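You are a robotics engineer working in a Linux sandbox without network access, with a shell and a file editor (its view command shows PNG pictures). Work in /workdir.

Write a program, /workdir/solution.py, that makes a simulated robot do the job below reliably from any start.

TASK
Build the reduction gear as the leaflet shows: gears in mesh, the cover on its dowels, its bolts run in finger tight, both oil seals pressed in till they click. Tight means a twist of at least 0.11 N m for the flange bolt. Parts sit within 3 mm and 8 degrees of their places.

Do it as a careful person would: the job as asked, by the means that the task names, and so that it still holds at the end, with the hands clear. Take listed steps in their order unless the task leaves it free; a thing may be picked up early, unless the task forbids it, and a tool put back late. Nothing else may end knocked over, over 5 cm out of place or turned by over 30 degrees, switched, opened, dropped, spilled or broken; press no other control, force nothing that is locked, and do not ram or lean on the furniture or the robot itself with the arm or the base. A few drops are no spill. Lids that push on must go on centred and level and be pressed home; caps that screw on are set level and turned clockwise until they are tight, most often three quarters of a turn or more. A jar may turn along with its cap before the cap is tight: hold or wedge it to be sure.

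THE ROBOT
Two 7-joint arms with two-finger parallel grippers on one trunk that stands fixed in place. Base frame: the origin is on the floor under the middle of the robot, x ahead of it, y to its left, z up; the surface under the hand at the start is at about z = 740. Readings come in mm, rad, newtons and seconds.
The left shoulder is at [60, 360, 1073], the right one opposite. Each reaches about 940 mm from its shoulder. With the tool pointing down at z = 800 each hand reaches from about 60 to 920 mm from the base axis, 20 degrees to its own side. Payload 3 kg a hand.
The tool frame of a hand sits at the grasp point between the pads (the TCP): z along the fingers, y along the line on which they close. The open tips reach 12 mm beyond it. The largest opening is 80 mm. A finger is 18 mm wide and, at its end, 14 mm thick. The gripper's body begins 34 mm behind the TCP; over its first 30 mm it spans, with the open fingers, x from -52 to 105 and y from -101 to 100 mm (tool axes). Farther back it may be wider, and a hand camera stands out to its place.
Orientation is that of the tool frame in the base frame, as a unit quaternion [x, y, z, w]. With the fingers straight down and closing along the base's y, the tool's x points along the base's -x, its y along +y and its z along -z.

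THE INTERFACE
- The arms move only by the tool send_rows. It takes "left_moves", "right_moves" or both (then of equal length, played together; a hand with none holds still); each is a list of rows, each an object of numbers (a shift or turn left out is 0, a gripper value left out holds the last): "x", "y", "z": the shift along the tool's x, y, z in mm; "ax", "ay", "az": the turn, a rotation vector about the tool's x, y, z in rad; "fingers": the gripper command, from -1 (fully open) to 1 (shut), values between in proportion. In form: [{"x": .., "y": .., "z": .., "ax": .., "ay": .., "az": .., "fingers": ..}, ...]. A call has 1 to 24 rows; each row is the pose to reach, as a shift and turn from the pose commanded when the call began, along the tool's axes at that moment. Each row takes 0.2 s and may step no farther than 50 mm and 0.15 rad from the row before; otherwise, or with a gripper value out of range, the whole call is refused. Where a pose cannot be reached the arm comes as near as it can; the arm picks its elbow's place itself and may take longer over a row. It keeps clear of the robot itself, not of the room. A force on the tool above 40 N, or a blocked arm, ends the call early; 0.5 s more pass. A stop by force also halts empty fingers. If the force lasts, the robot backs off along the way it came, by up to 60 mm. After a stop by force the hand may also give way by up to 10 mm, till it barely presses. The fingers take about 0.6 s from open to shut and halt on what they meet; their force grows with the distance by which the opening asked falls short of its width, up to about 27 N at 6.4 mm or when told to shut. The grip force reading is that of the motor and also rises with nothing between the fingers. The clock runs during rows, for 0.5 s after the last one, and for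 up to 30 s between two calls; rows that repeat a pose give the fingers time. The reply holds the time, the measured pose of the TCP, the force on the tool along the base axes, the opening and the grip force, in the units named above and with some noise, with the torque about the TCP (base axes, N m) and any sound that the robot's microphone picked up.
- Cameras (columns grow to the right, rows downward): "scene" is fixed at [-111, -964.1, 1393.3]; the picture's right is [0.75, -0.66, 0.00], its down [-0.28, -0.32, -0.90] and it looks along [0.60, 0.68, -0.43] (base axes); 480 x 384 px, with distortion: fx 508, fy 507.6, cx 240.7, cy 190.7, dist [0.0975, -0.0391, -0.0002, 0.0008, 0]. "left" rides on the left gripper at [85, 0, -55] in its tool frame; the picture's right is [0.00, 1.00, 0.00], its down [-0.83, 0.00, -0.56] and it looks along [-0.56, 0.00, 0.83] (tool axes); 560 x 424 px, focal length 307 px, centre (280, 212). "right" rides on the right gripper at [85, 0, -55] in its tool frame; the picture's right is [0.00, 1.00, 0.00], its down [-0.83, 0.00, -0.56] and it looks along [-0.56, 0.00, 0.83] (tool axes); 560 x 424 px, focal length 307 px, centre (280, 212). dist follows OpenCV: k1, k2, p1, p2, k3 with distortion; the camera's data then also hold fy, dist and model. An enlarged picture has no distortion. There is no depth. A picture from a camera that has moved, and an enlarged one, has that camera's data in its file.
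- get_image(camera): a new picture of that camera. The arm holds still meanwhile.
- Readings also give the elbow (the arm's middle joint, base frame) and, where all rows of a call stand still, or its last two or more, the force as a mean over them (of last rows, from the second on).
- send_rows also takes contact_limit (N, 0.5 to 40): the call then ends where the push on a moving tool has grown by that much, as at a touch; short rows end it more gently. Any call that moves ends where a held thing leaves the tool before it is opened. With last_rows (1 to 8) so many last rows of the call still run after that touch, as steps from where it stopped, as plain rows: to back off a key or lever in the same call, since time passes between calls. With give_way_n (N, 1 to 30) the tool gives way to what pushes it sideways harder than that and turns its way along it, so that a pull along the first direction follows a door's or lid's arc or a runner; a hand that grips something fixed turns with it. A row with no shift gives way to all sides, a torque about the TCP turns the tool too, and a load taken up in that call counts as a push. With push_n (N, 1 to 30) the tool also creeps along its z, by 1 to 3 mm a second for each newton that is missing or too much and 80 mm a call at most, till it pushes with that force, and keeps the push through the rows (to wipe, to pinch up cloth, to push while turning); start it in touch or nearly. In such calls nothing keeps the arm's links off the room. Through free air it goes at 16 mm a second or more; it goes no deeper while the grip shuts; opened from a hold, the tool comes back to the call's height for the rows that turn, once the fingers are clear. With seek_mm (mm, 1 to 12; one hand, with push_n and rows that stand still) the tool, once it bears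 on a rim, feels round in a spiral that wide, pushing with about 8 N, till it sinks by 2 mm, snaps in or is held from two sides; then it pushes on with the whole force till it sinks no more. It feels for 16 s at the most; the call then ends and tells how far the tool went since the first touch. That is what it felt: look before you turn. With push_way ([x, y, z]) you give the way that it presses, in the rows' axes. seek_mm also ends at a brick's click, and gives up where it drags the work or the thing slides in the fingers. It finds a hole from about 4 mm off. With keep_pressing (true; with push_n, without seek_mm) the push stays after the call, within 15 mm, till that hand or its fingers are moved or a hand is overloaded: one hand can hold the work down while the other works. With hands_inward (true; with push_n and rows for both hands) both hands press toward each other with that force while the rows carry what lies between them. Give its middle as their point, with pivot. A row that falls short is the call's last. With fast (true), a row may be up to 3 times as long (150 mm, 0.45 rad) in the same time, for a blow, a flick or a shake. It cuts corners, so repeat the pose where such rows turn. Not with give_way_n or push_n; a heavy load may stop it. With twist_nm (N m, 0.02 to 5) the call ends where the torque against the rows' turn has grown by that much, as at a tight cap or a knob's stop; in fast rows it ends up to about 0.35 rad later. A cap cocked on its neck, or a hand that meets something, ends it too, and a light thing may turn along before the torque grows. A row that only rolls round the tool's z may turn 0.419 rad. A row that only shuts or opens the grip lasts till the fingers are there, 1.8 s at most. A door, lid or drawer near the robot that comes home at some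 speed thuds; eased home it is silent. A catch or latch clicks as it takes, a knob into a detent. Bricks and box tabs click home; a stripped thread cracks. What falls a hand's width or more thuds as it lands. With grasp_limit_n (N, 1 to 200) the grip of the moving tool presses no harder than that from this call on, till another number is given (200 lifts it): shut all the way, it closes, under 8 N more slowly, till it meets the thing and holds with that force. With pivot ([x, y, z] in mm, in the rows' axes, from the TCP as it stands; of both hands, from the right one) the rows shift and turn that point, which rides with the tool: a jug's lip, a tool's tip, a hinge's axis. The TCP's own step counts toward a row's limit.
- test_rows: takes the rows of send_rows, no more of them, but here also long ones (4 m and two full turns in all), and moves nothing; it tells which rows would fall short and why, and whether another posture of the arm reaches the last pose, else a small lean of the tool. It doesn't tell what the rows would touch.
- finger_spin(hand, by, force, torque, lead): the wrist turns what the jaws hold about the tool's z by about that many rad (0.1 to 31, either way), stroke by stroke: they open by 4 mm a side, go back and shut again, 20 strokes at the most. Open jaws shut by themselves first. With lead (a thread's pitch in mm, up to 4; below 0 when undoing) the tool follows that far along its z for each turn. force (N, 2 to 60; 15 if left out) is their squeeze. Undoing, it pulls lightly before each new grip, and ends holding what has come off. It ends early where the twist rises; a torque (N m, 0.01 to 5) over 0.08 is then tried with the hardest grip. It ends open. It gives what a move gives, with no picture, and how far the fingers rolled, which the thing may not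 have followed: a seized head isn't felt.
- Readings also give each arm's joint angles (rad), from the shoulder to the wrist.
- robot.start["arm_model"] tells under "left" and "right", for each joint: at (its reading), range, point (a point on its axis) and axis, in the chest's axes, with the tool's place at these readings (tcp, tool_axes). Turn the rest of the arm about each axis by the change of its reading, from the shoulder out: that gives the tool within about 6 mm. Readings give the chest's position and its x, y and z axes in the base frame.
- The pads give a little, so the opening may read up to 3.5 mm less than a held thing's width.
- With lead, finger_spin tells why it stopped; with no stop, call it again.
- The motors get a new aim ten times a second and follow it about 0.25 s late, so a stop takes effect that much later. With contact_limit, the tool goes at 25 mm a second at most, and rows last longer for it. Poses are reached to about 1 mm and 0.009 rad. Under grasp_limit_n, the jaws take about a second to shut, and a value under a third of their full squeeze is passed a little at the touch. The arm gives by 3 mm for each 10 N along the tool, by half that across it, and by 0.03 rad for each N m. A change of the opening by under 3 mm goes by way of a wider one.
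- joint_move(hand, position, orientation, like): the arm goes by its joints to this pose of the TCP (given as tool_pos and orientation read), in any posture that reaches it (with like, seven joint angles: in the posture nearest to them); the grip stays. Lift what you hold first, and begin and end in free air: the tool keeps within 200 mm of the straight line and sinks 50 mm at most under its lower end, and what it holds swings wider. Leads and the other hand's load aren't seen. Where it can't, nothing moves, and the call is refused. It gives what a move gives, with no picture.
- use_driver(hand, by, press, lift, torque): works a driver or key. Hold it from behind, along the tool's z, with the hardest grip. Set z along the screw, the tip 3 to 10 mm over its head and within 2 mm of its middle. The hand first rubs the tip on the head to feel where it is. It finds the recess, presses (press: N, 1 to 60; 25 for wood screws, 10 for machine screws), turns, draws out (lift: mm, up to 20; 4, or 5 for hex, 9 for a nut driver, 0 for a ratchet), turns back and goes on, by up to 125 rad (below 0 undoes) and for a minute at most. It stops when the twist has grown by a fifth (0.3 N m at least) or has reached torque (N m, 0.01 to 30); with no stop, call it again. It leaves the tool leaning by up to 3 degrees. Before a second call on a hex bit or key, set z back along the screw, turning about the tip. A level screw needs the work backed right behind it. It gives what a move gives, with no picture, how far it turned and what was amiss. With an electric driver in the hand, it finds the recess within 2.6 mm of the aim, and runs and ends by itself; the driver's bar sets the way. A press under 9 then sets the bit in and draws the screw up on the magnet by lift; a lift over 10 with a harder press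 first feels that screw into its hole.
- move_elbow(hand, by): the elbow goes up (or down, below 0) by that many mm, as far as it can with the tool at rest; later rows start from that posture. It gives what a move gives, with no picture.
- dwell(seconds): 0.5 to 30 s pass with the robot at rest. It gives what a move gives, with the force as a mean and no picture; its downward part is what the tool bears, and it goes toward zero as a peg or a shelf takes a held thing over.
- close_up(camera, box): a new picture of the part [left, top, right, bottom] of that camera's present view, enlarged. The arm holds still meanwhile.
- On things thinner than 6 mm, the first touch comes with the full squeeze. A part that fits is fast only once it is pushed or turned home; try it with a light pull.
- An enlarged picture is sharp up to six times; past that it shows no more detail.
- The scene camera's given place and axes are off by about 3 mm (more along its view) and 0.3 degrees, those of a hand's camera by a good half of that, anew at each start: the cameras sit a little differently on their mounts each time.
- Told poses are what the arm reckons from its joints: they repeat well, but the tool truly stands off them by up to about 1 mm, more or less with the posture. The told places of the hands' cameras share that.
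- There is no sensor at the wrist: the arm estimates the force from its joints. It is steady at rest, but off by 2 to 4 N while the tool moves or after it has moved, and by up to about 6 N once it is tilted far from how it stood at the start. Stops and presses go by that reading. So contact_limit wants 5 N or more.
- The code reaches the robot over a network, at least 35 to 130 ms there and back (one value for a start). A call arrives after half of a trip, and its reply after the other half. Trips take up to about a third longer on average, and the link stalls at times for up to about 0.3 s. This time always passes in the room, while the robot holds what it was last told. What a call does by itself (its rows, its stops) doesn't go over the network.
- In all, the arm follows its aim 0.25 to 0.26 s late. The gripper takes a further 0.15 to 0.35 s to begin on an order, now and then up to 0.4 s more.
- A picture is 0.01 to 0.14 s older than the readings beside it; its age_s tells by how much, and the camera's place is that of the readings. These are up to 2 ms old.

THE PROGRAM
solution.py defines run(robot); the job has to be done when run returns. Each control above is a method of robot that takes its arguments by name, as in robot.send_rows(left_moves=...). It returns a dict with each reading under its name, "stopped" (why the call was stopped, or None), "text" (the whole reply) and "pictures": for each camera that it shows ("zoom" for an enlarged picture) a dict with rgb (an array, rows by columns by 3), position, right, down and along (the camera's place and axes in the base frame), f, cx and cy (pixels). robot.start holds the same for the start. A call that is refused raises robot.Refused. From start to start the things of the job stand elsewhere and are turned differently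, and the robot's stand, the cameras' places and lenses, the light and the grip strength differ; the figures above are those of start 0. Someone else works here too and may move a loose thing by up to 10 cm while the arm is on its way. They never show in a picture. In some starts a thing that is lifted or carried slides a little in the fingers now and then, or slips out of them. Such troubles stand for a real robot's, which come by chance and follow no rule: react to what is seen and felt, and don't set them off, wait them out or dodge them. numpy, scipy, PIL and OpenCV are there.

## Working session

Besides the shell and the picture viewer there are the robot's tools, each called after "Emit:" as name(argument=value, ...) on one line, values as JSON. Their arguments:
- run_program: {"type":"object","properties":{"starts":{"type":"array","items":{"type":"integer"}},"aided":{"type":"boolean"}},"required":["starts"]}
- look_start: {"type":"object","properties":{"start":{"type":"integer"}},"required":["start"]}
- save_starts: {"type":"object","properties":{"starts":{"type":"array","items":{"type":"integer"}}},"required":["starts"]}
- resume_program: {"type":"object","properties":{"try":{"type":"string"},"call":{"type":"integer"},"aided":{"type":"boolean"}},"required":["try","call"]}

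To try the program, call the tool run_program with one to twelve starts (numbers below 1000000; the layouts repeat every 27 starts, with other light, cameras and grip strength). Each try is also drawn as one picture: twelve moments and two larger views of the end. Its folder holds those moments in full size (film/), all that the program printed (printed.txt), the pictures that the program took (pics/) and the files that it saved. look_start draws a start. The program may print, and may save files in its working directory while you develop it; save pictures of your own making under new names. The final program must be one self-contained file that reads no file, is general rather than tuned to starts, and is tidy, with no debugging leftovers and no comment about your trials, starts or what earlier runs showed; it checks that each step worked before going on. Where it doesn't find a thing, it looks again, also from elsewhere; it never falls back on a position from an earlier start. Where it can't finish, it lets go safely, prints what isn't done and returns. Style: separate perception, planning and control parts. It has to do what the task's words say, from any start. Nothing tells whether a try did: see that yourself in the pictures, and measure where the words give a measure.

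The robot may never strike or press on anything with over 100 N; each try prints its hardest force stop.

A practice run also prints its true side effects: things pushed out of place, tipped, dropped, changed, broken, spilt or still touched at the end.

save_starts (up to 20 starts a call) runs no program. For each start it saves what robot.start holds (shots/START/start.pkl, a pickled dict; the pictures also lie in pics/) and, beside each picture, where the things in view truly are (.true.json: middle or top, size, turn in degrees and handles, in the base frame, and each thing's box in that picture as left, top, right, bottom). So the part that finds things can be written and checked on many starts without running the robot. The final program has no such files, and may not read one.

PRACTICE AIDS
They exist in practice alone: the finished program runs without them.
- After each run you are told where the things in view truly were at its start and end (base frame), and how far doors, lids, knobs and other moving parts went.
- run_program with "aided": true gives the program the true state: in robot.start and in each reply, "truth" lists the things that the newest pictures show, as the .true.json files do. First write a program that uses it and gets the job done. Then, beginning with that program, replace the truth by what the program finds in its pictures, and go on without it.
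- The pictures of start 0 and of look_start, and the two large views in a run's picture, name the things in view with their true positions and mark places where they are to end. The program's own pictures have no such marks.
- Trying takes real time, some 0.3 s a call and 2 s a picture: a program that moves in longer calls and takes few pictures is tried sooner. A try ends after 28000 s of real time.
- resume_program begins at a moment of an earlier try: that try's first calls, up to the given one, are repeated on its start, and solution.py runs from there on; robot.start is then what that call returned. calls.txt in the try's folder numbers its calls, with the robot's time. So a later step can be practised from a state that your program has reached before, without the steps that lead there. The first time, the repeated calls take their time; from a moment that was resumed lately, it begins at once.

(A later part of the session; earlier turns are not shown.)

```bash
cd /workdir && cat src/d_*.py
```

```text
# ======================================================================================
# Perception: pictures and edge fitting
# ======================================================================================

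_SIN, _COS = np.sin(np.radians(34.2)), np.cos(np.radians(34.2))
CAMERA_MOUNT = pose((85, 0, -55), np.array([[0, -_COS, -_SIN], [1, 0, 0], [0, -_SIN, _COS]]))
PICTURE_SIZE = np.array([560.0, 424.0])
PICTURE_FOCAL = 307.4
EDGE_CONTRAST = 2.0
DIRECTIONS = 8


def sample(image, pixels):
    pixels = np.asarray(pixels, np.float32)
    count = pixels.size // 2
    rows = np.resize(pixels, (count // 1024 + 1, 1024, 2))
    values = cv2.remap(image, rows, None, cv2.INTER_LINEAR, borderValue=0)
    return values.reshape(-1, *image.shape[2:])[:count].reshape(pixels.shape[:-1] + image.shape[2:])


def ramp(values, low, high):
    return np.clip((values - low) / (high - low), 0, 1)


def saturate(squared_slope, contrast=EDGE_CONTRAST):
    return squared_slope / (squared_slope + contrast ** 2)


def sheen(warmth):
    """The table's own warmth at each pixel: it grows smoothly toward the reflection of a lamp."""
    small = cv2.resize(warmth, None, fx=0.25, fy=0.25, interpolation=cv2.INTER_AREA)
    ground = np.zeros_like(small)
    for _ in range(8):
        bare = cv2.erode((small < ground + 0.05).astype(np.float32), np.ones((3, 3)))
        ground = cv2.GaussianBlur(small * bare, (0, 0), 6) / (cv2.GaussianBlur(bare, (0, 0), 6) + 0.003)
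    return cv2.resize(ground, warmth.shape[::-1])


class View:
    """One picture of a hand camera, with the poses of the camera and the tool."""

    def __init__(self, picture, correction=np.eye(4), gap=80.0):
        axes = np.array([picture["right"], picture["down"], picture["along"]], float).T
        self.told = pose(picture["position"], Rotation.from_matrix(axes).as_matrix())
        self.tool = self.told @ inverse(CAMERA_MOUNT)
        self.camera = self.told @ correction
        self.gap = gap
        self.rgb = np.asarray(picture["rgb"])
        self.focal = float(picture["f"])
        self.centre = np.array([picture["cx"], picture["cy"]]) - 0.5
        self.size = np.array(self.rgb.shape[1::-1])
        self._slopes, self._maps = {}, {}

    @property
    def eye(self):
        return self.camera[:3, 3]

    def project(self, points):
        local = (points - self.eye) @ self.camera[:3, :3]
        return self.centre + self.focal * local[..., :2] / np.maximum(local[..., 2:], 1.0)

    def on_plane(self, pixels, height):
        flat = (np.asarray(pixels, float) - self.centre) / self.focal
        rays = np.concatenate([flat, np.ones_like(flat[..., :1])], axis=-1) @ self.camera[:3, :3].T
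        return self.eye + rays * (height - self.eye[2]) / rays[..., 2:]

    def scale(self, point):
        """Pixels per mm at the point."""
        return self.focal / max((point - self.eye) @ self.camera[:3, 2], 1.0)

    def contains(self, pixels, border=4):
        return np.all((pixels > border) & (pixels < self.size - 1 - border), axis=-1)

    @cached_property
    def tones(self):
        """How surely each pixel has each tone. Hues count from the table's, which shade leaves alone."""
        red, green, blue = np.moveaxis(np.log(cv2.GaussianBlur(self.rgb.astype(np.float32), (0, 0), 0.7) + 5), -1, 0)
        warmth, tint = red - blue, green - (red + blue) / 2
        bare = warmth < np.percentile(warmth, 10) + 0.08
        warmth, tint = warmth - np.median(warmth[bare]), tint - np.median(tint[bare])
        thing, warm = ramp(warmth - sheen(warmth), 0.05, 0.11), ramp(warmth, 0.58, 0.66)
        return {"table": 1 - thing, "thing": thing, "grey": thing * (1 - ramp(warmth, 0.36, 0.44)),
                "cream": ramp(warmth, 0.29, 0.35) * (1 - warm), "copper": warm * ramp(tint, -0.1, -0.06),
                "brass": ramp(warmth, 0.4, 0.52) * ramp(tint, 0.01, 0.05), "red": warm * ramp(-tint, 0.04, 0.08)}

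    @cached_property
    def free_pixels(self):
        """A mask of the pixels that the open fingers leave free."""
        mask = np.ones(self.rgb.shape[:2], np.float32)
        for low, high in finger_boxes(self.gap, 1.5):
            corners = self.project(apply(self.tool, corners_of(low, high)))
            cv2.fillConvexPoly(mask, cv2.convexHull(np.round(corners).astype(np.int32)), 0)
        return mask

    def covers(self, point, radius):
        """Whether a thing of that radius at the point would show whole."""
        return bool(sample(self.free_pixels, self.project(point + ring_edge((0, 0), radius, 0)[::5, :3])).min() > 0.99)

    def changes(self, before):
        """How surely each pixel shows a thing that an earlier view from about the same place did not."""
        pixels = np.stack(np.meshgrid(*map(np.arange, self.size)), axis=-1)
        earlier = before.project(self.on_plane(pixels, TABLE + 15))
        now, then = (np.log(cv2.GaussianBlur(view.rgb.astype(np.float32), (0, 0), 0.9) + 15) for view in (self, before))
        then, seen = sample(then, earlier), self.free_pixels * sample(before.free_pixels, earlier) > 0.99
        then += np.median((now - then)[seen], axis=0)
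        near = np.ones((3, 3))
        excess = np.maximum(now - cv2.dilate(then, near), cv2.erode(then, near) - now).max(axis=2)
        return ramp(excess, 0.06, 0.16) * seen * self.tones["thing"] * (1 - self.tones["copper"])

    def normals(self, points, directions):
        along = unit(self.project(points + 0.1 * directions) - self.project(points))
        return np.stack([along[..., 1], -along[..., 0]], axis=-1)

    def slopes(self, blur=1.1):
        """The structure tensor (xx, xy, yy) of the picture, with its dark tones lifted."""
        if blur not in self._slopes:
            tones = (255 * (self.rgb / 255.0) ** 0.7).astype(np.float32)
            smooth = cv2.GaussianBlur(tones, (0, 0), blur)
            dx, dy = (cv2.Sobel(smooth, cv2.CV_32F, *order, scale=0.125) for order in ((1, 0), (0, 1)))
            self._slopes[blur] = np.stack([(a * b).mean(axis=2) for a, b in ((dx, dx), (dx, dy), (dy, dy))], axis=-1)
        return self._slopes[blur]

    def edge_maps(self, slack):
        """For each direction of an edge's normal, how surely one lies within slack pixels."""
        if slack not in self._maps:
            xx, xy, yy = np.moveaxis(self.slopes(), -1, 0)
            maps = []
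            for angle in np.arange(DIRECTIONS) * np.pi / DIRECTIONS:
                cos, sin = np.float32(np.cos(angle)), np.float32(np.sin(angle))
                across = np.maximum(xx * cos * cos + 2 * xy * cos * sin + yy * sin * sin, 0)
                sureness = saturate(across) * (across / (xx + yy + 1e-6)) ** 4
                if slack:
                    disc = cv2.getStructuringElement(cv2.MORPH_ELLIPSE, (2 * slack + 1,) * 2)
                    sureness = cv2.GaussianBlur(cv2.dilate(sureness, disc), (0, 0), 0.5 * slack + 0.3)
                maps.append(np.pad(sureness[1:-1, 1:-1], 1))
            self._maps[slack] = np.array(maps)
        return self._maps[slack]

    def nearest_edges(self, pixels, normals, reach):
        """For each pixel, how far along its normal the likeliest edge lies, and how sure it is."""
        offsets = span(reach + 0.5, 0.5)
        tensor = sample(self.slopes(), pixels[:, None] + offsets[:, None] * normals[:, None])
        xx, xy, yy = np.moveaxis(tensor, -1, 0)
        nx, ny = normals[:, :1], normals[:, 1:]
        across = np.maximum(xx * nx * nx + 2 * xy * nx * ny + yy * ny * ny, 0)
        sureness = (saturate(across) * (across / (xx + yy + 1e-6)) ** 3)[:, 1:-1]
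        slope = np.sqrt(across)
        sureness *= (slope[:, 1:-1] >= slope[:, :-2]) & (slope[:, 1:-1] > slope[:, 2:])
        merit = sureness * slope[:, 1:-1] ** 0.3 * np.exp(-(offsets[1:-1] / reach) ** 2)
        rows, best = np.arange(len(pixels)), merit.argmax(axis=1)
        weights = slope[rows[:, None], np.clip(best[:, None] + np.arange(-1, 4), 0, len(offsets) - 1)]
        weights = weights - weights.min(axis=1, keepdims=True) + 1e-9
        fine = (weights @ np.arange(-2, 3)) / weights.sum(axis=1)
        return offsets[best + 1] + 0.5 * fine, sureness[rows, best]


def finger_shadow(view, points):
    """Which of the points the fingers hide from the camera."""
    to_tool = inverse(view.tool)
    local, eye = apply(to_tool, points), apply(to_tool, view.eye)
    rays = np.where(np.abs(eye - local) < 1e-9, 1e-9, eye - local)
    hidden = np.zeros(len(points), bool)
    for box in finger_boxes(view.gap, 0.5):
        walls = (box[:, None, :] - local) / rays
        enter, leave = walls.min(axis=0).max(axis=1), walls.max(axis=0).min(axis=1)
        hidden |= leave > np.maximum(enter, 0)
    return hidden


def visible_edges(view, shape, frame, others=()):
    """The edges of the shape at that pose which show in the view, in the shape's frame."""
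    points, directions = shape.edges(apply(inverse(frame), view.eye))
    outer = apply(frame, points)
    sight = unit(outer - view.eye)
    shown = view.contains(view.project(outer)) & ~finger_shadow(view, outer)
    shown &= np.abs(np.sum(sight * (directions @ frame[:3, :3].T), axis=1)) < 0.98
    for other, place in others:
        to_other = inverse(place)
        shown[shown] = ~other.hides(apply(to_other, outer[shown]), apply(to_other, view.eye))
    return points[shown], directions[shown]


def edge_scores(view, points, directions, frames, slack, count=250):
    """For each of the poses, the mean sureness that the edges lie where it puts them."""
    pick = np.unique(np.linspace(0, len(points) - 1, count).astype(int))
    points, directions, maps = points[pick], directions[pick], view.edge_maps(slack)
    scores = []
    for chunk in np.array_split(frames, len(frames) // 1000 + 1):
        rotations = chunk[:, :3, :3].transpose(0, 2, 1)
        outer = points @ rotations + chunk[:, None, :3, 3]
        pixels = np.clip(view.project(outer) + 0.5, 0, view.size - 1).astype(int)
        normals = view.normals(outer, directions @ rotations)
        bins = np.round(np.arctan2(normals[..., 1], normals[..., 0]) * DIRECTIONS / np.pi)
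        scores.append(maps[bins.astype(int) % DIRECTIONS, pixels[..., 1], pixels[..., 0]].mean(axis=1))
    return np.concatenate(scores)


@dataclass
class Fit:
    """A pose of a shape, and the share of its edges that the pictures bear out."""
    frame: np.ndarray
    score: float


@dataclass
class Belief:
    """What is known of a pose beforehand: the spread of the shift of the point pivot (mm) and
    of the turn about it (degrees), along the columns of axes."""
    frame: np.ndarray
    shift: tuple
    twist: tuple
    pivot: np.ndarray = field(default_factory=lambda: np.zeros(3))
    axes: np.ndarray = field(default_factory=lambda: np.eye(3))


def refine(views, shape, frame, belief, others=(), reaches=(6, 4, 3, 2, 2, 2)):
    """Moves the pose till the shape's edges lie on those of the pictures."""
    spread = np.concatenate([belief.shift, np.radians(belief.twist)])
    whiten = np.kron(np.eye(2), belief.axes.T) / spread[:, None]
    edges, score = [], 0.0
    for index, reach in enumerate(reaches):
        if index in (0, 3):
            edges = [visible_edges(view, shape, frame, others) for view in views]
        pivot = apply(frame, belief.pivot)
        drift = np.concatenate([pivot - apply(belief.frame, belief.pivot),
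                                turn_of(frame[:3, :3] @ belief.frame[:3, :3].T)])
        normal, pull = whiten.T @ whiten, -whiten.T @ whiten @ drift
        support = []
        for view, (points, directions) in zip(views, edges):
            if len(points) < 12:
                continue
            outer = apply(frame, points)
            pixels = view.project(outer)
            normals = view.normals(outer, directions @ frame[:3, :3].T)
            offsets, sureness = view.nearest_edges(pixels, normals, reach)
            lever = np.stack([np.sum((view.project(outer + 0.01 * axis) - pixels) * normals, axis=1)
                              for axis in np.eye(3)], axis=1) / 0.01
            rows = np.hstack([lever, np.cross(outer - pivot, lever)])
            weights = sureness / (1 + (offsets / (0.5 * reach)) ** 2) * min(1.0, 100 / len(points))
            normal += rows.T @ (rows * weights[:, None])
            pull += rows.T @ (offsets * weights)
            support.append(sureness * np.exp(-(offsets / 2.0) ** 2))
        if not support:
            return Fit(frame, 0.0)
        step = np.linalg.solve(normal, pull)
        frame = shifted(turned(frame, turn(step[3:]), pivot), step[:3])
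        score = float(np.concatenate(support).mean())
    return Fit(frame, score)


def best_fit(views, shape, frames, step, belief, others=(), tries=3):
    """Scores the poses, which lie about step mm apart, and refines the best few of them."""
    frames = np.asarray(frames)
    scores = np.zeros(len(frames))
    for view in views:
        points, directions = visible_edges(view, shape, belief.frame, others)
        if len(points) >= 12:
            slack = int(0.4 * step * view.scale(apply(belief.frame, belief.pivot)))
            scores += edge_scores(view, points, directions, frames, slack)
    marks = np.array([[0, 0, 0, 1], [0, 0, shape.height, 1], [shape.radius * bool(shape.period), 0, 0, 1]]).T
    places = (frames @ marks)[:, :3]
    fits = []
    while len(fits) < tries and scores.max() > 0:
        best = scores.argmax()
        fits.append(refine(views, shape, frames[best], belief, others))
        scores[np.linalg.norm(places - places[best], axis=1).max(axis=1) < 2.5 * step] = 0
    return max(fits, key=lambda fit: fit.score, default=Fit(belief.frame, 0.0))


def level_shifts(reach, step):
    return np.array([(x, y, 0) for x in span(reach, step) for y in span(reach, step) if np.hypot(x, y) <= reach + step / 2])


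def spread_out(frames, shifts):
    """Each of the frames at each of the shifts."""
    poses = np.repeat(frames, len(shifts), axis=0)
    poses[:, :3, 3] += np.tile(shifts, (len(frames), 1))
    return poses


def level_poses(frame, reach, step, yaws=(0.0,)):
    """Poses round the given one, shifted on a level grid and turned about its axis."""
    return spread_out([frame @ upright((0, 0, 0), yaw) for yaw in yaws], level_shifts(reach, step))


def box_points(shape, frame, margin=0.0):
    """Points round the shape at that pose, to frame a picture of it."""
    low, high = shape.low - margin, shape.high + margin
    if shape.period < 360:
        return apply(frame, np.vstack([ring_edge((0, 0), high[0], z)[::4, :3] for z in (low[2], high[2])]))
    return apply(frame, corners_of(low, high))


def picture_box(camera, points):
    """The part of the camera's view to enlarge so that it shows the points."""
    local = apply(inverse(camera), points)
    pixels = np.clip(PICTURE_SIZE / 2 + PICTURE_FOCAL * local[:, :2] / np.maximum(local[:, 2:], 1.0), 0, PICTURE_SIZE)
    low, high = pixels.min(axis=0), pixels.max(axis=0)
    half = np.clip(((high - low) / PICTURE_SIZE).max(), 1 / 5.95, 1.0) * PICTURE_SIZE / 2
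    middle = np.clip((low + high) / 2, half, PICTURE_SIZE - half)
    return [float(value) for value in (*(middle - half), *(middle + half))]


def calibrate(views, base):
    """Finds how the camera truly sits on its mount from views of the base, whose pose is known
    roughly. Returns the camera's correction and the base's pose, or None."""
    belief = Belief(base, (9, 9, 5), (1, 1, 4))
    fits = [best_fit([view], BASE, level_poses(base, 9, 1, span(3, 1)), 1, belief) for view in views]
    seen = [(view.told, inverse(view.camera) @ fit.frame) for view, fit in zip(views, fits) if fit.score > 0.5]
    if len(seen) < 3:
        return None

    def unpack(x):
        return pose(x[:3], turn(np.radians(x[3:6]))), base @ upright(x[6:9], x[9])

    def misfit(x):
        correction, place = unpack(x)
        errors = [x[:6] / (2, 2, 2, 0.3, 0.3, 0.3), [(place[2, 3] - TABLE - BASE_HEIGHT) / 0.6]]
        for told, relative in seen:
            error = inverse(place) @ told @ correction @ relative
            errors += [error[:3, 3] / (0.2, 0.2, 0.3), turn_of(error[:3, :3]) / (0.005, 0.005, 0.0007)]
        return np.concatenate(errors)

    return unpack(least_squares(misfit, np.zeros(10)).x)
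```

```bash
cd /workdir && cat src/e_*.py src/g_*.py
```

```text
# ======================================================================================
# Perception: finding things on the table
# ======================================================================================

PLAN_LOW, PLAN_HIGH = np.array([460.0, -660.0]), np.array([1100.0, 660.0])


class Plan:
    """The views laid onto a level plane, as one map for each tone. Where any view shows the
    table, nothing else can be."""

    UNSEEN = 0.4

    def __init__(self, views, height, cell, names):
        rim = np.vstack([view.on_plane(view.size * [(0, 0), (0, 1), (1, 0), (1, 1)], height)[:, :2] for view in views])
        xs, ys = (np.arange(low, high, cell) for low, high in zip(np.maximum(rim.min(axis=0), PLAN_LOW),
                                                                   np.minimum(rim.max(axis=0), PLAN_HIGH)))
        self.points = np.stack(np.meshgrid(xs, ys, [height], indexing="ij"), axis=-1)[:, :, 0]
        self.maps = {name: np.full(self.points.shape[:2], -1, np.float32) for name in ("table", *names)}
        for view in views:
            pixels = view.project(self.points)
            seen = sample(view.free_pixels, pixels) > 0.99
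            for name, values in self.maps.items():
                np.maximum(values, sample(view.tones[name], pixels), out=values, where=seen)
        bare = self.maps["table"]
        self.maps = {name: np.where(bare < 0, self.UNSEEN, bare if name == "table" else np.minimum(values, 1 - bare))
                     for name, values in self.maps.items()}


@dataclass
class Pattern:
    """How a thing looks from above, in the plane at that height over the table. Each mark is a
    tone with a test of the thing's own (x, y) that tells where the tone must be."""
    height: float
    marks: list
    reach: float
    yaws: tuple = (0.0,)
    cell: float = 1.0

    def matches(self, views):
        """Poses on the table with their scores, the best first."""
        plan = Plan(views, TABLE + self.height, self.cell, [tone for tone, _ in self.marks])
        steps = span(self.reach, self.cell)
        grid = np.stack(np.meshgrid(steps, steps, indexing="ij"), axis=-1)
        scores = np.ones((len(self.yaws), *plan.points.shape[:2]), np.float32)
        for score, yaw in zip(scores, self.yaws):
            for tone, covers in self.marks:
                kernel = covers(grid @ about_z(yaw)[:2, :2]).astype(np.float32)
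                score *= cv2.filter2D(plan.maps[tone], -1, kernel / kernel.sum(), borderType=cv2.BORDER_REPLICATE)
        best = cv2.GaussianBlur(scores.max(axis=0), (0, 0), 1.0)
        peaks = np.argwhere((best > 0.3) & (best == cv2.dilate(best, np.ones((15, 15)))))
        found = [Fit(upright((*plan.points[i, j, :2], TABLE), self.yaws[scores[:, i, j].argmax()]), float(best[i, j]))
                 for i, j in peaks]
        return sorted(found, key=lambda fit: -fit.score)


def band(block, inner, outer):
    return lambda xy: (block.outside(xy) >= inner) & (block.outside(xy) <= outer)


def strip(x_range, y_range):
    return lambda xy: ((xy[..., 0] > x_range[0]) & (xy[..., 0] < x_range[1])
                       & (np.abs(xy[..., 1]) >= y_range[0]) & (np.abs(xy[..., 1]) < y_range[1]))


def ring_pattern(height, tone, radii, ground, ground_radii):
    centre = disc(0, 0)
    return Pattern(height, [(tone, band(centre, *radii)), (ground, band(centre, *ground_radii))], ground_radii[1])


def slab_pattern(block, tone):
    x, y = block.half
    marks = [(tone, band(block, -9, -1)), ("table", band(block, 2, 8)), ("table", strip((-x, x), (y + 2, y + 9)))]
    return Pattern(block.top, marks, np.hypot(x, y) + 9, tuple(span(90, 3)[1:]), 2.5)


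PATTERNS = {
    BEARING: ring_pattern(6, "grey", (8, 15.5), "table", (20, 24)),
    GEAR: ring_pattern(8, "grey", (13, 26), "table", (32, 37)),
    SEAL: ring_pattern(7, "red", (7.5, 12.5), "table", (17, 21)),
    SLEEVE: ring_pattern(12, "brass", (6.5, 8.5), "table", (16, 21)),
    COVER: ring_pattern(73, "brass", (0, 4.5), "grey", (8, 12)),
    FIXTURE: slab_pattern(FIXTURE.blocks[0], "copper"),
    **{rack: slab_pattern(rack.blocks[0], "cream") for rack in RACKS},
    LEAFLET: Pattern(0, [("thing", strip((2, 30), (0, 205))), ("table", strip((-12, -3), (0, 205))),
                         ("table", strip((-10, 6), (216, 236)))], 240, tuple(span(45, 3)), 3.0)}


def spot(views, shape, least=0.7):
    """Where small things of that shape show in any one of the views, the surest first."""
    matches = sorted((fit for view in views for fit in PATTERNS[shape].matches([view])), key=lambda fit: -fit.score)
    found = []
    for fit in matches:
        if fit.score > least and all(apart(fit.frame[:3, 3], other.frame[:3, 3]) > 1.6 * shape.radius for other in found):
            found.append(fit)
    return found


def find_base(views):
    """The pose of the housing's base, roughly, or None."""
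    for plate in PATTERNS[FIXTURE].matches(views)[:1]:
        view = min(views, key=lambda view: apart(view.eye, plate.frame[:3, 3]))
        guesses = [plate.frame @ upright((0, 0, BASE_HEIGHT), yaw) for yaw in (0, 180)]
        fits = [best_fit([view], BASE, level_poses(guess, 14, 2, span(4, 2)), 2, Belief(guess, (9, 9, 1), (0.2, 0.2, 5)))
                for guess in guesses]
        best = max(fits, key=lambda fit: fit.score)
        if best.score > 0.5:
            return upright((*best.frame[:2, 3], TABLE + BASE_HEIGHT), yaw_of(best.frame))
    return None


def find_racks(views):
    """The poses of the racks that show, by kind; the y axis of each points to the robot's left."""
    found = {}
    for rack in RACKS:
        for fit in PATTERNS[rack].matches(views):
            taken = [other.blocks[0].outside(apply(inverse(frame), fit.frame[:3, 3])[:2]) < 10 for other, frame in found.items()]
            if fit.score > 0.5 and not any(taken):
                found[rack] = fit.frame
                break
    return found


def find_leaflet(views, base):
    behind = [fit for fit in PATTERNS[LEAFLET].matches(views) if fit.frame[0, 3] > base[0, 3] + 70]
    return behind[0].frame if behind else None


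def find_cover(views):
    """The cover's pose, from its brass plug and its bosses, or None."""
    for plug in spot(views, COVER)[:2]:
        view = min(views, key=lambda view: apart(view.eye, plug.frame[:3, 3]))
        belief = Belief(plug.frame, (5, 5, 1), (0.3, 0.3, 1000), pivot=UP * COVER.height)
        fit = best_fit([view], COVER, level_poses(plug.frame, 4, 2, np.arange(0, 360, 3)), 2, belief, tries=4)
        if fit.score > 0.4:
            return fit.frame
    return None


def match_flats(view, shape, frame, others=()):
    """Teeth look the same after each pitch: turns the pose by as many as make its hexagon fit."""
    if shape not in FLATS:
        return frame
    belief = Belief(frame, (0.2, 0.2, 0.2), (0.01, 0.01, 1000), UP * FLATS[shape].height)
    flats = best_fit([view], FLATS[shape], level_poses(frame, 0, 1, np.arange(0, 60, 3)), 0.5, belief, others)
    pitches = np.arange(TEETH[shape]) * 360 / TEETH[shape]
    return frame @ upright((0, 0, 0), pitches[np.argmin(np.abs(wrap(yaw_of(frame) + pitches - yaw_of(flats.frame), 60)))])


def fit_standing(view, shape, frame):
    """Fits a part that stands upright near the pose, seen from straight above."""
    belief = Belief(frame, (8, 8, 0.4), (0.3, 0.3, 1000 if shape.period else 0.01), pivot=UP * shape.height)
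    yaws = span(4, 1) if shape is COVER else np.arange(0, max(shape.period, 1), 2.0)
    coarse = best_fit([view], shape, level_poses(frame, 8, 1, yaws[::2]), 1, belief, tries=4)
    frame = upright(apply(coarse.frame, belief.pivot) - belief.pivot, yaw_of(coarse.frame))
    fine = best_fit([view], shape, level_poses(frame, 0.5 if shape.period else 1.5, 0.5, yaws), 0.5, belief)
    return max(coarse, fine, key=lambda fit: fit.score)


def fallen_attitudes(shape):
    """The ways in which a part comes to rest after a fall: upright or, if it is slim, lying or leaning."""
    pitch = 360 / TEETH[shape] if shape in TEETH else shape.period
    attitudes = [upright((0, 0, 0), yaw) for yaw in np.arange(0, max(pitch, 1), max(100 / shape.radius, 3))]
    if shape.slim:
        attitudes += [pose(rotation=swing(UP, level(angle) + slope * UP))
                      for angle in np.arange(0, 360, min(400 / shape.height, 12)) for slope in (-0.4, 0, 0.4, 1.1)]
    return attitudes


def find_fallen(view, before, newcomers, shape, places):
    """Poses at which a part that fell onto one of the places may rest, by what has changed since
    the earlier view. newcomers holds the corners of the things that are known to be new."""
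    mask, shape = view.changes(before).astype(np.float32), shape.rough
    for corners in newcomers:
        cv2.fillConvexPoly(mask, cv2.convexHull(np.round(view.project(corners)).astype(np.int32)), 0)
    near = cv2.dilate(cv2.erode(mask, np.ones((3, 3))), np.ones((21, 21)))
    middles = places + min(shape.radius, shape.height / 2) * UP
    middles = middles[sample(near, view.project(middles)) > 0.5]
    fits = []
    for attitude in fallen_attitudes(shape) if len(middles) else ():
        feet = middles - apply(attitude, shape.middle)
        filled = sample(mask, view.project(apply(attitude, shape.body) + feet[:, None])).mean(axis=1)
        frames, filled = spread_out([attitude], feet[filled > 0.5]), filled[filled > 0.5]
        if len(frames):
            points, directions = shape.edges(apply(inverse(frames[filled.argmax()]), view.eye))
            scores = filled * edge_scores(view, points, directions, frames, 1, 90)
            fits += [Fit(frames[index], scores[index]) for index in np.argsort(-scores)[:40]]
    return distinct(fits, shape, 10, 30)


def distinct(fits, shape, distance, count):
    """The best of the fits, without those whose ends both lie near a better one's."""
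    kept, ends = [], []
    for fit in sorted(fits, key=lambda fit: -fit.score):
        own = apply(fit.frame, [(0, 0, 0), 2 * shape.middle])
        if len(kept) < count and (not ends or np.linalg.norm(np.array(ends) - own, axis=2).max(axis=1).min() > distance):
            kept.append(fit)
            ends.append(own)
    return kept


def fit_stray(views, shape, guesses):
    """Fits a part that rests near one of the poses, at any height and tilt, in two close views."""
    shape, fits = shape.rough, []
    shifts = np.vstack([level_shifts(9, 3) + height * UP for height in span(27, 3)])
    tilts = level_shifts(18, np.clip(130 / shape.size, 3.6, 9))
    yaws = span(7, 3.5) if shape is GEAR else [0]
    for guess in guesses:
        tilted = [guess @ turned(upright((0, 0, 0), yaw), turn(np.radians(tilt)), shape.middle) for tilt in tilts for yaw in yaws]
        fits.append(best_fit(views, shape, spread_out(tilted, shifts), 3, Belief(guess, (15,) * 3, (20,) * 3, shape.middle), tries=5))
    best = max(fits, key=lambda fit: fit.score)
    return refine(views, shape, best.frame, Belief(best.frame, (5,) * 3, (10,) * 3, shape.middle))


def fit_held(view, shape, held, grip_height, spin):
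    """Fits a part between the fingers: where it was gripped, unless the picture clearly shows that
    it slid down or swung about the pads. spin is how far its yaw may be off; held and the result
    are in the tool's frame."""
    frame, closing = view.tool @ held, view.tool[:3, 1]
    pivot, axes = UP * grip_height, np.array([np.cross(closing, UP), closing, UP]).T
    spins, spin = (span(spin, 2), spin) if shape.period else ([0], 0.01)
    still = refine([view], shape, frame, Belief(frame, (0.2, 0.4, 0.4), (0.5, 0.3, spin), pivot, axes), reaches=(4, 3, 2, 2, 2))
    swung = [turned(frame @ upright((0, 0, 0), yaw), turn(closing * np.radians(tilt)), apply(frame, pivot))
             for tilt in span(9, 1.5) for yaw in spins]
    guesses = spread_out(swung, np.outer(np.arange(-8, 2.1, 1), UP))
    slid = best_fit([view], shape, guesses, 1, Belief(frame, (0.7, 0.4, 3), (1, 4, spin), pivot, axes))
    fit = slid if slid.score > still.score + 0.06 else still
    return Fit(inverse(view.tool) @ fit.frame, fit.score)


def fit_seated(view, shape, frame, heights, others):
    """Fits a part on the axis of the pose, at one of the heights over it and at any yaw."""
    yaws = span(6 if shape.period > 60 else shape.period / 2, 2)
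    guesses = spread_out([frame @ upright((0, 0, 0), yaw) for yaw in yaws], np.outer(heights, UP))
    fit = best_fit([view], shape, guesses, 1, Belief(frame, (0.2, 0.2, 5), (1, 1, 100 if shape.period else 0.01)), others)
    return fit if shape is GEAR else Fit(match_flats(view, shape, fit.frame, others), fit.score)


def fit_bolt(view, frame, others):
    """Fits the head of a bolt that is run in some way from the pose; returns the pose under it."""
    head = UP * 65
    guesses = spread_out([frame @ upright((0, 0, 0), yaw) for yaw in span(30, 3)], np.outer(np.arange(-8, 3, 1.0), UP))
    fit = best_fit([view], BOLT, guesses, 1, Belief(frame, (0.5, 0.5, 5), (0.3, 0.3, 100), head), others)
    return Fit(upright(apply(fit.frame, head) - head, yaw_of(fit.frame)), fit.score)


# ======================================================================================
# Control
# ======================================================================================

ROW_KEYS = ("x", "y", "z", "ax", "ay", "az")
ROWS_A_CALL = 24
ROW_TURN_RAD = 0.13
TOUCH_N = 6.0
FULL_GRIP_N = 200.0
OUT_OF_REACH = "out of reach"
PLAIN_POSTURE = [0.0, 0.3, 0.0, 2.1, 0.0, 0.7, -2.6]


class Trouble(Exception):
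    """Something did not go as planned."""


@dataclass
class Load:
    """A part between the fingers: its pose in the tool's frame, and the opening that holds it."""
    shape: Shape
    held: np.ndarray
    grip: Grip
    gap: float

    @property
    def points(self):
        return apply(self.held, part_points(self.shape))


class Hand:
    """One arm with its gripper and its camera. tool is where the hand reads that it is, and aim
    is the pose from which the next rows are counted. Both are told as the camera's data tell
    them, which stand off the arm's own readings by offset. base is the pose of the housing's base
    as this hand sees it, and sounds collects all that is heard."""

    def __init__(self, robot, sign, sounds):
        self.robot, self.sign, self.sounds = robot, sign, sounds
        self.side = "left" if sign == LEFT else "right"
        self.correction, self.offset = np.eye(4), np.zeros(3)
        self.base, self.load = None, None
        self.read(robot.start)

    def call(self, control, **arguments):
        try:
            reply = getattr(self.robot, control)(**arguments)
        except self.robot.Refused as refusal:
            raise Trouble(f"{control} was refused: {refusal}") from refusal
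        for line in reply["text"].splitlines():
            if line.startswith("heard"):
                self.sounds += re.findall("[a-z]+", line)[1:]
        return reply

    def read(self, reply, aim=None, share=1.0):
        """Takes in a reply. The joints stick a little, so that share of what the tool fell short
        of its aim is made up for in the next move."""
        rotation = Rotation.from_quat(reply[f"{self.side}_orientation"]).as_matrix()
        self.tool = pose(reply[f"{self.side}_tool_pos"] + self.offset, rotation)
        self.joints = reply[f"{self.side}_joint angles"]
        self.gap = float(reply[f"{self.side}_finger_gap"])
        if aim is None or np.linalg.norm(turn_of(aim[:3, :3] @ rotation.T)) > 0.012:
            aim = self.tool
        self.aim = shifted(aim, share * (self.tool[:3, 3] - aim[:3, 3]))
        if self.load is not None and self.gap < self.load.gap - 3:
            lost, self.load = self.load, None
            raise Trouble(f"the {lost.shape.name} slipped out of the fingers")

    @property
    def place(self):
        return self.tool[:3, 3]

    @property
    def winding(self):
        """How far the upper arm or the forearm has rolled from the plain posture; 1 is far."""
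        return max(abs(self.joints[2]) / 1.4, abs(self.joints[4]) / 2.3)

    def rows_through(self, goals, step):
        """Poses that lead through the goals in straight lines."""
        rows, last = [], self.aim
        for goal in goals:
            shift, twist = goal[:3, 3] - last[:3, 3], turn_of(goal[:3, :3] @ last[:3, :3].T)
            count = int(max(np.linalg.norm(shift) / step, np.linalg.norm(twist) / ROW_TURN_RAD)) + 1
            for share in np.arange(1, count + 1) / count:
                rows.append(pose(last[:3, 3] + share * shift, turn(share * twist) @ last[:3, :3]))
            last = goal
        return rows

    def send(self, frames, gap=None, **options):
        steps = [inverse(self.aim) @ frame for frame in frames]
        rows = [dict(zip(ROW_KEYS, map(float, [*step[:3, 3], *turn_of(step[:3, :3])]))) for step in steps]
        if gap is not None:
            rows = [dict(row, fingers=float(1 - gap / 40)) for row in rows]
        return self.call("send_rows", **{f"{self.side}_moves": rows}, **options)

    def move(self, *goals, step=40.0, rest=1, gap=None, **options):
        """Goes through the goals; returns why it was stopped, or None."""
        frames = self.rows_through(goals, step) + [goals[-1]] * rest
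        for first in range(0, len(frames), ROWS_A_CALL):
            chunk = frames[first:first + ROWS_A_CALL]
            reply = self.send(chunk, gap, **options)
            stopped = reply["stopped"] or (OUT_OF_REACH if OUT_OF_REACH in reply["text"] else None)
            self.read(reply, chunk[-1], 1.0 if stopped else 0.6)
            if stopped:
                return stopped
        return None

    def nudge(self, by, **options):
        return self.move(shifted(self.aim, by), **options)

    def lower(self, goal, stages=(0.0,), limit=TOUCH_N):
        """Feels its way down to the pose by way of those heights over it; returns how high it stays."""
        for height in stages:
            if self.move(shifted(goal, height * UP), contact_limit=limit, step=5):
                break
        return self.place[2] - goal[2, 3]

    def push_down(self, force):
        way = self.aim[:3, :3].T @ -UP
        self.read(self.send([self.aim] * 8, push_n=force, push_way=way.tolist()))

    def swing_to(self, goal):
        """Goes to the pose by the joints, and arrives in the plain posture."""
        self.read(self.call("joint_move", hand=self.side, position=(goal[:3, 3] - self.offset).tolist(),
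                            orientation=Rotation.from_matrix(goal[:3, :3]).as_quat().tolist(), like=PLAIN_POSTURE))

    def set_gap(self, gap, force=FULL_GRIP_N):
        self.load = None
        self.read(self.send([self.aim], gap, grasp_limit_n=force), self.aim, 0.0)

    def look(self, points=None):
        """Takes a picture, enlarged to the points if there are any."""
        if points is None:
            picture = self.call("get_image", camera=self.side)["pictures"][self.side]
        else:
            box = picture_box(self.tool @ CAMERA_MOUNT @ self.correction, points)
            picture = self.call("close_up", camera=self.side, box=box)["pictures"]["zoom"]
        view = View(picture, self.correction, self.gap)
        drift = view.tool[:3, 3] - self.place
        self.tool, self.aim, self.offset = view.tool, shifted(self.aim, drift), self.offset + drift
        return view
```

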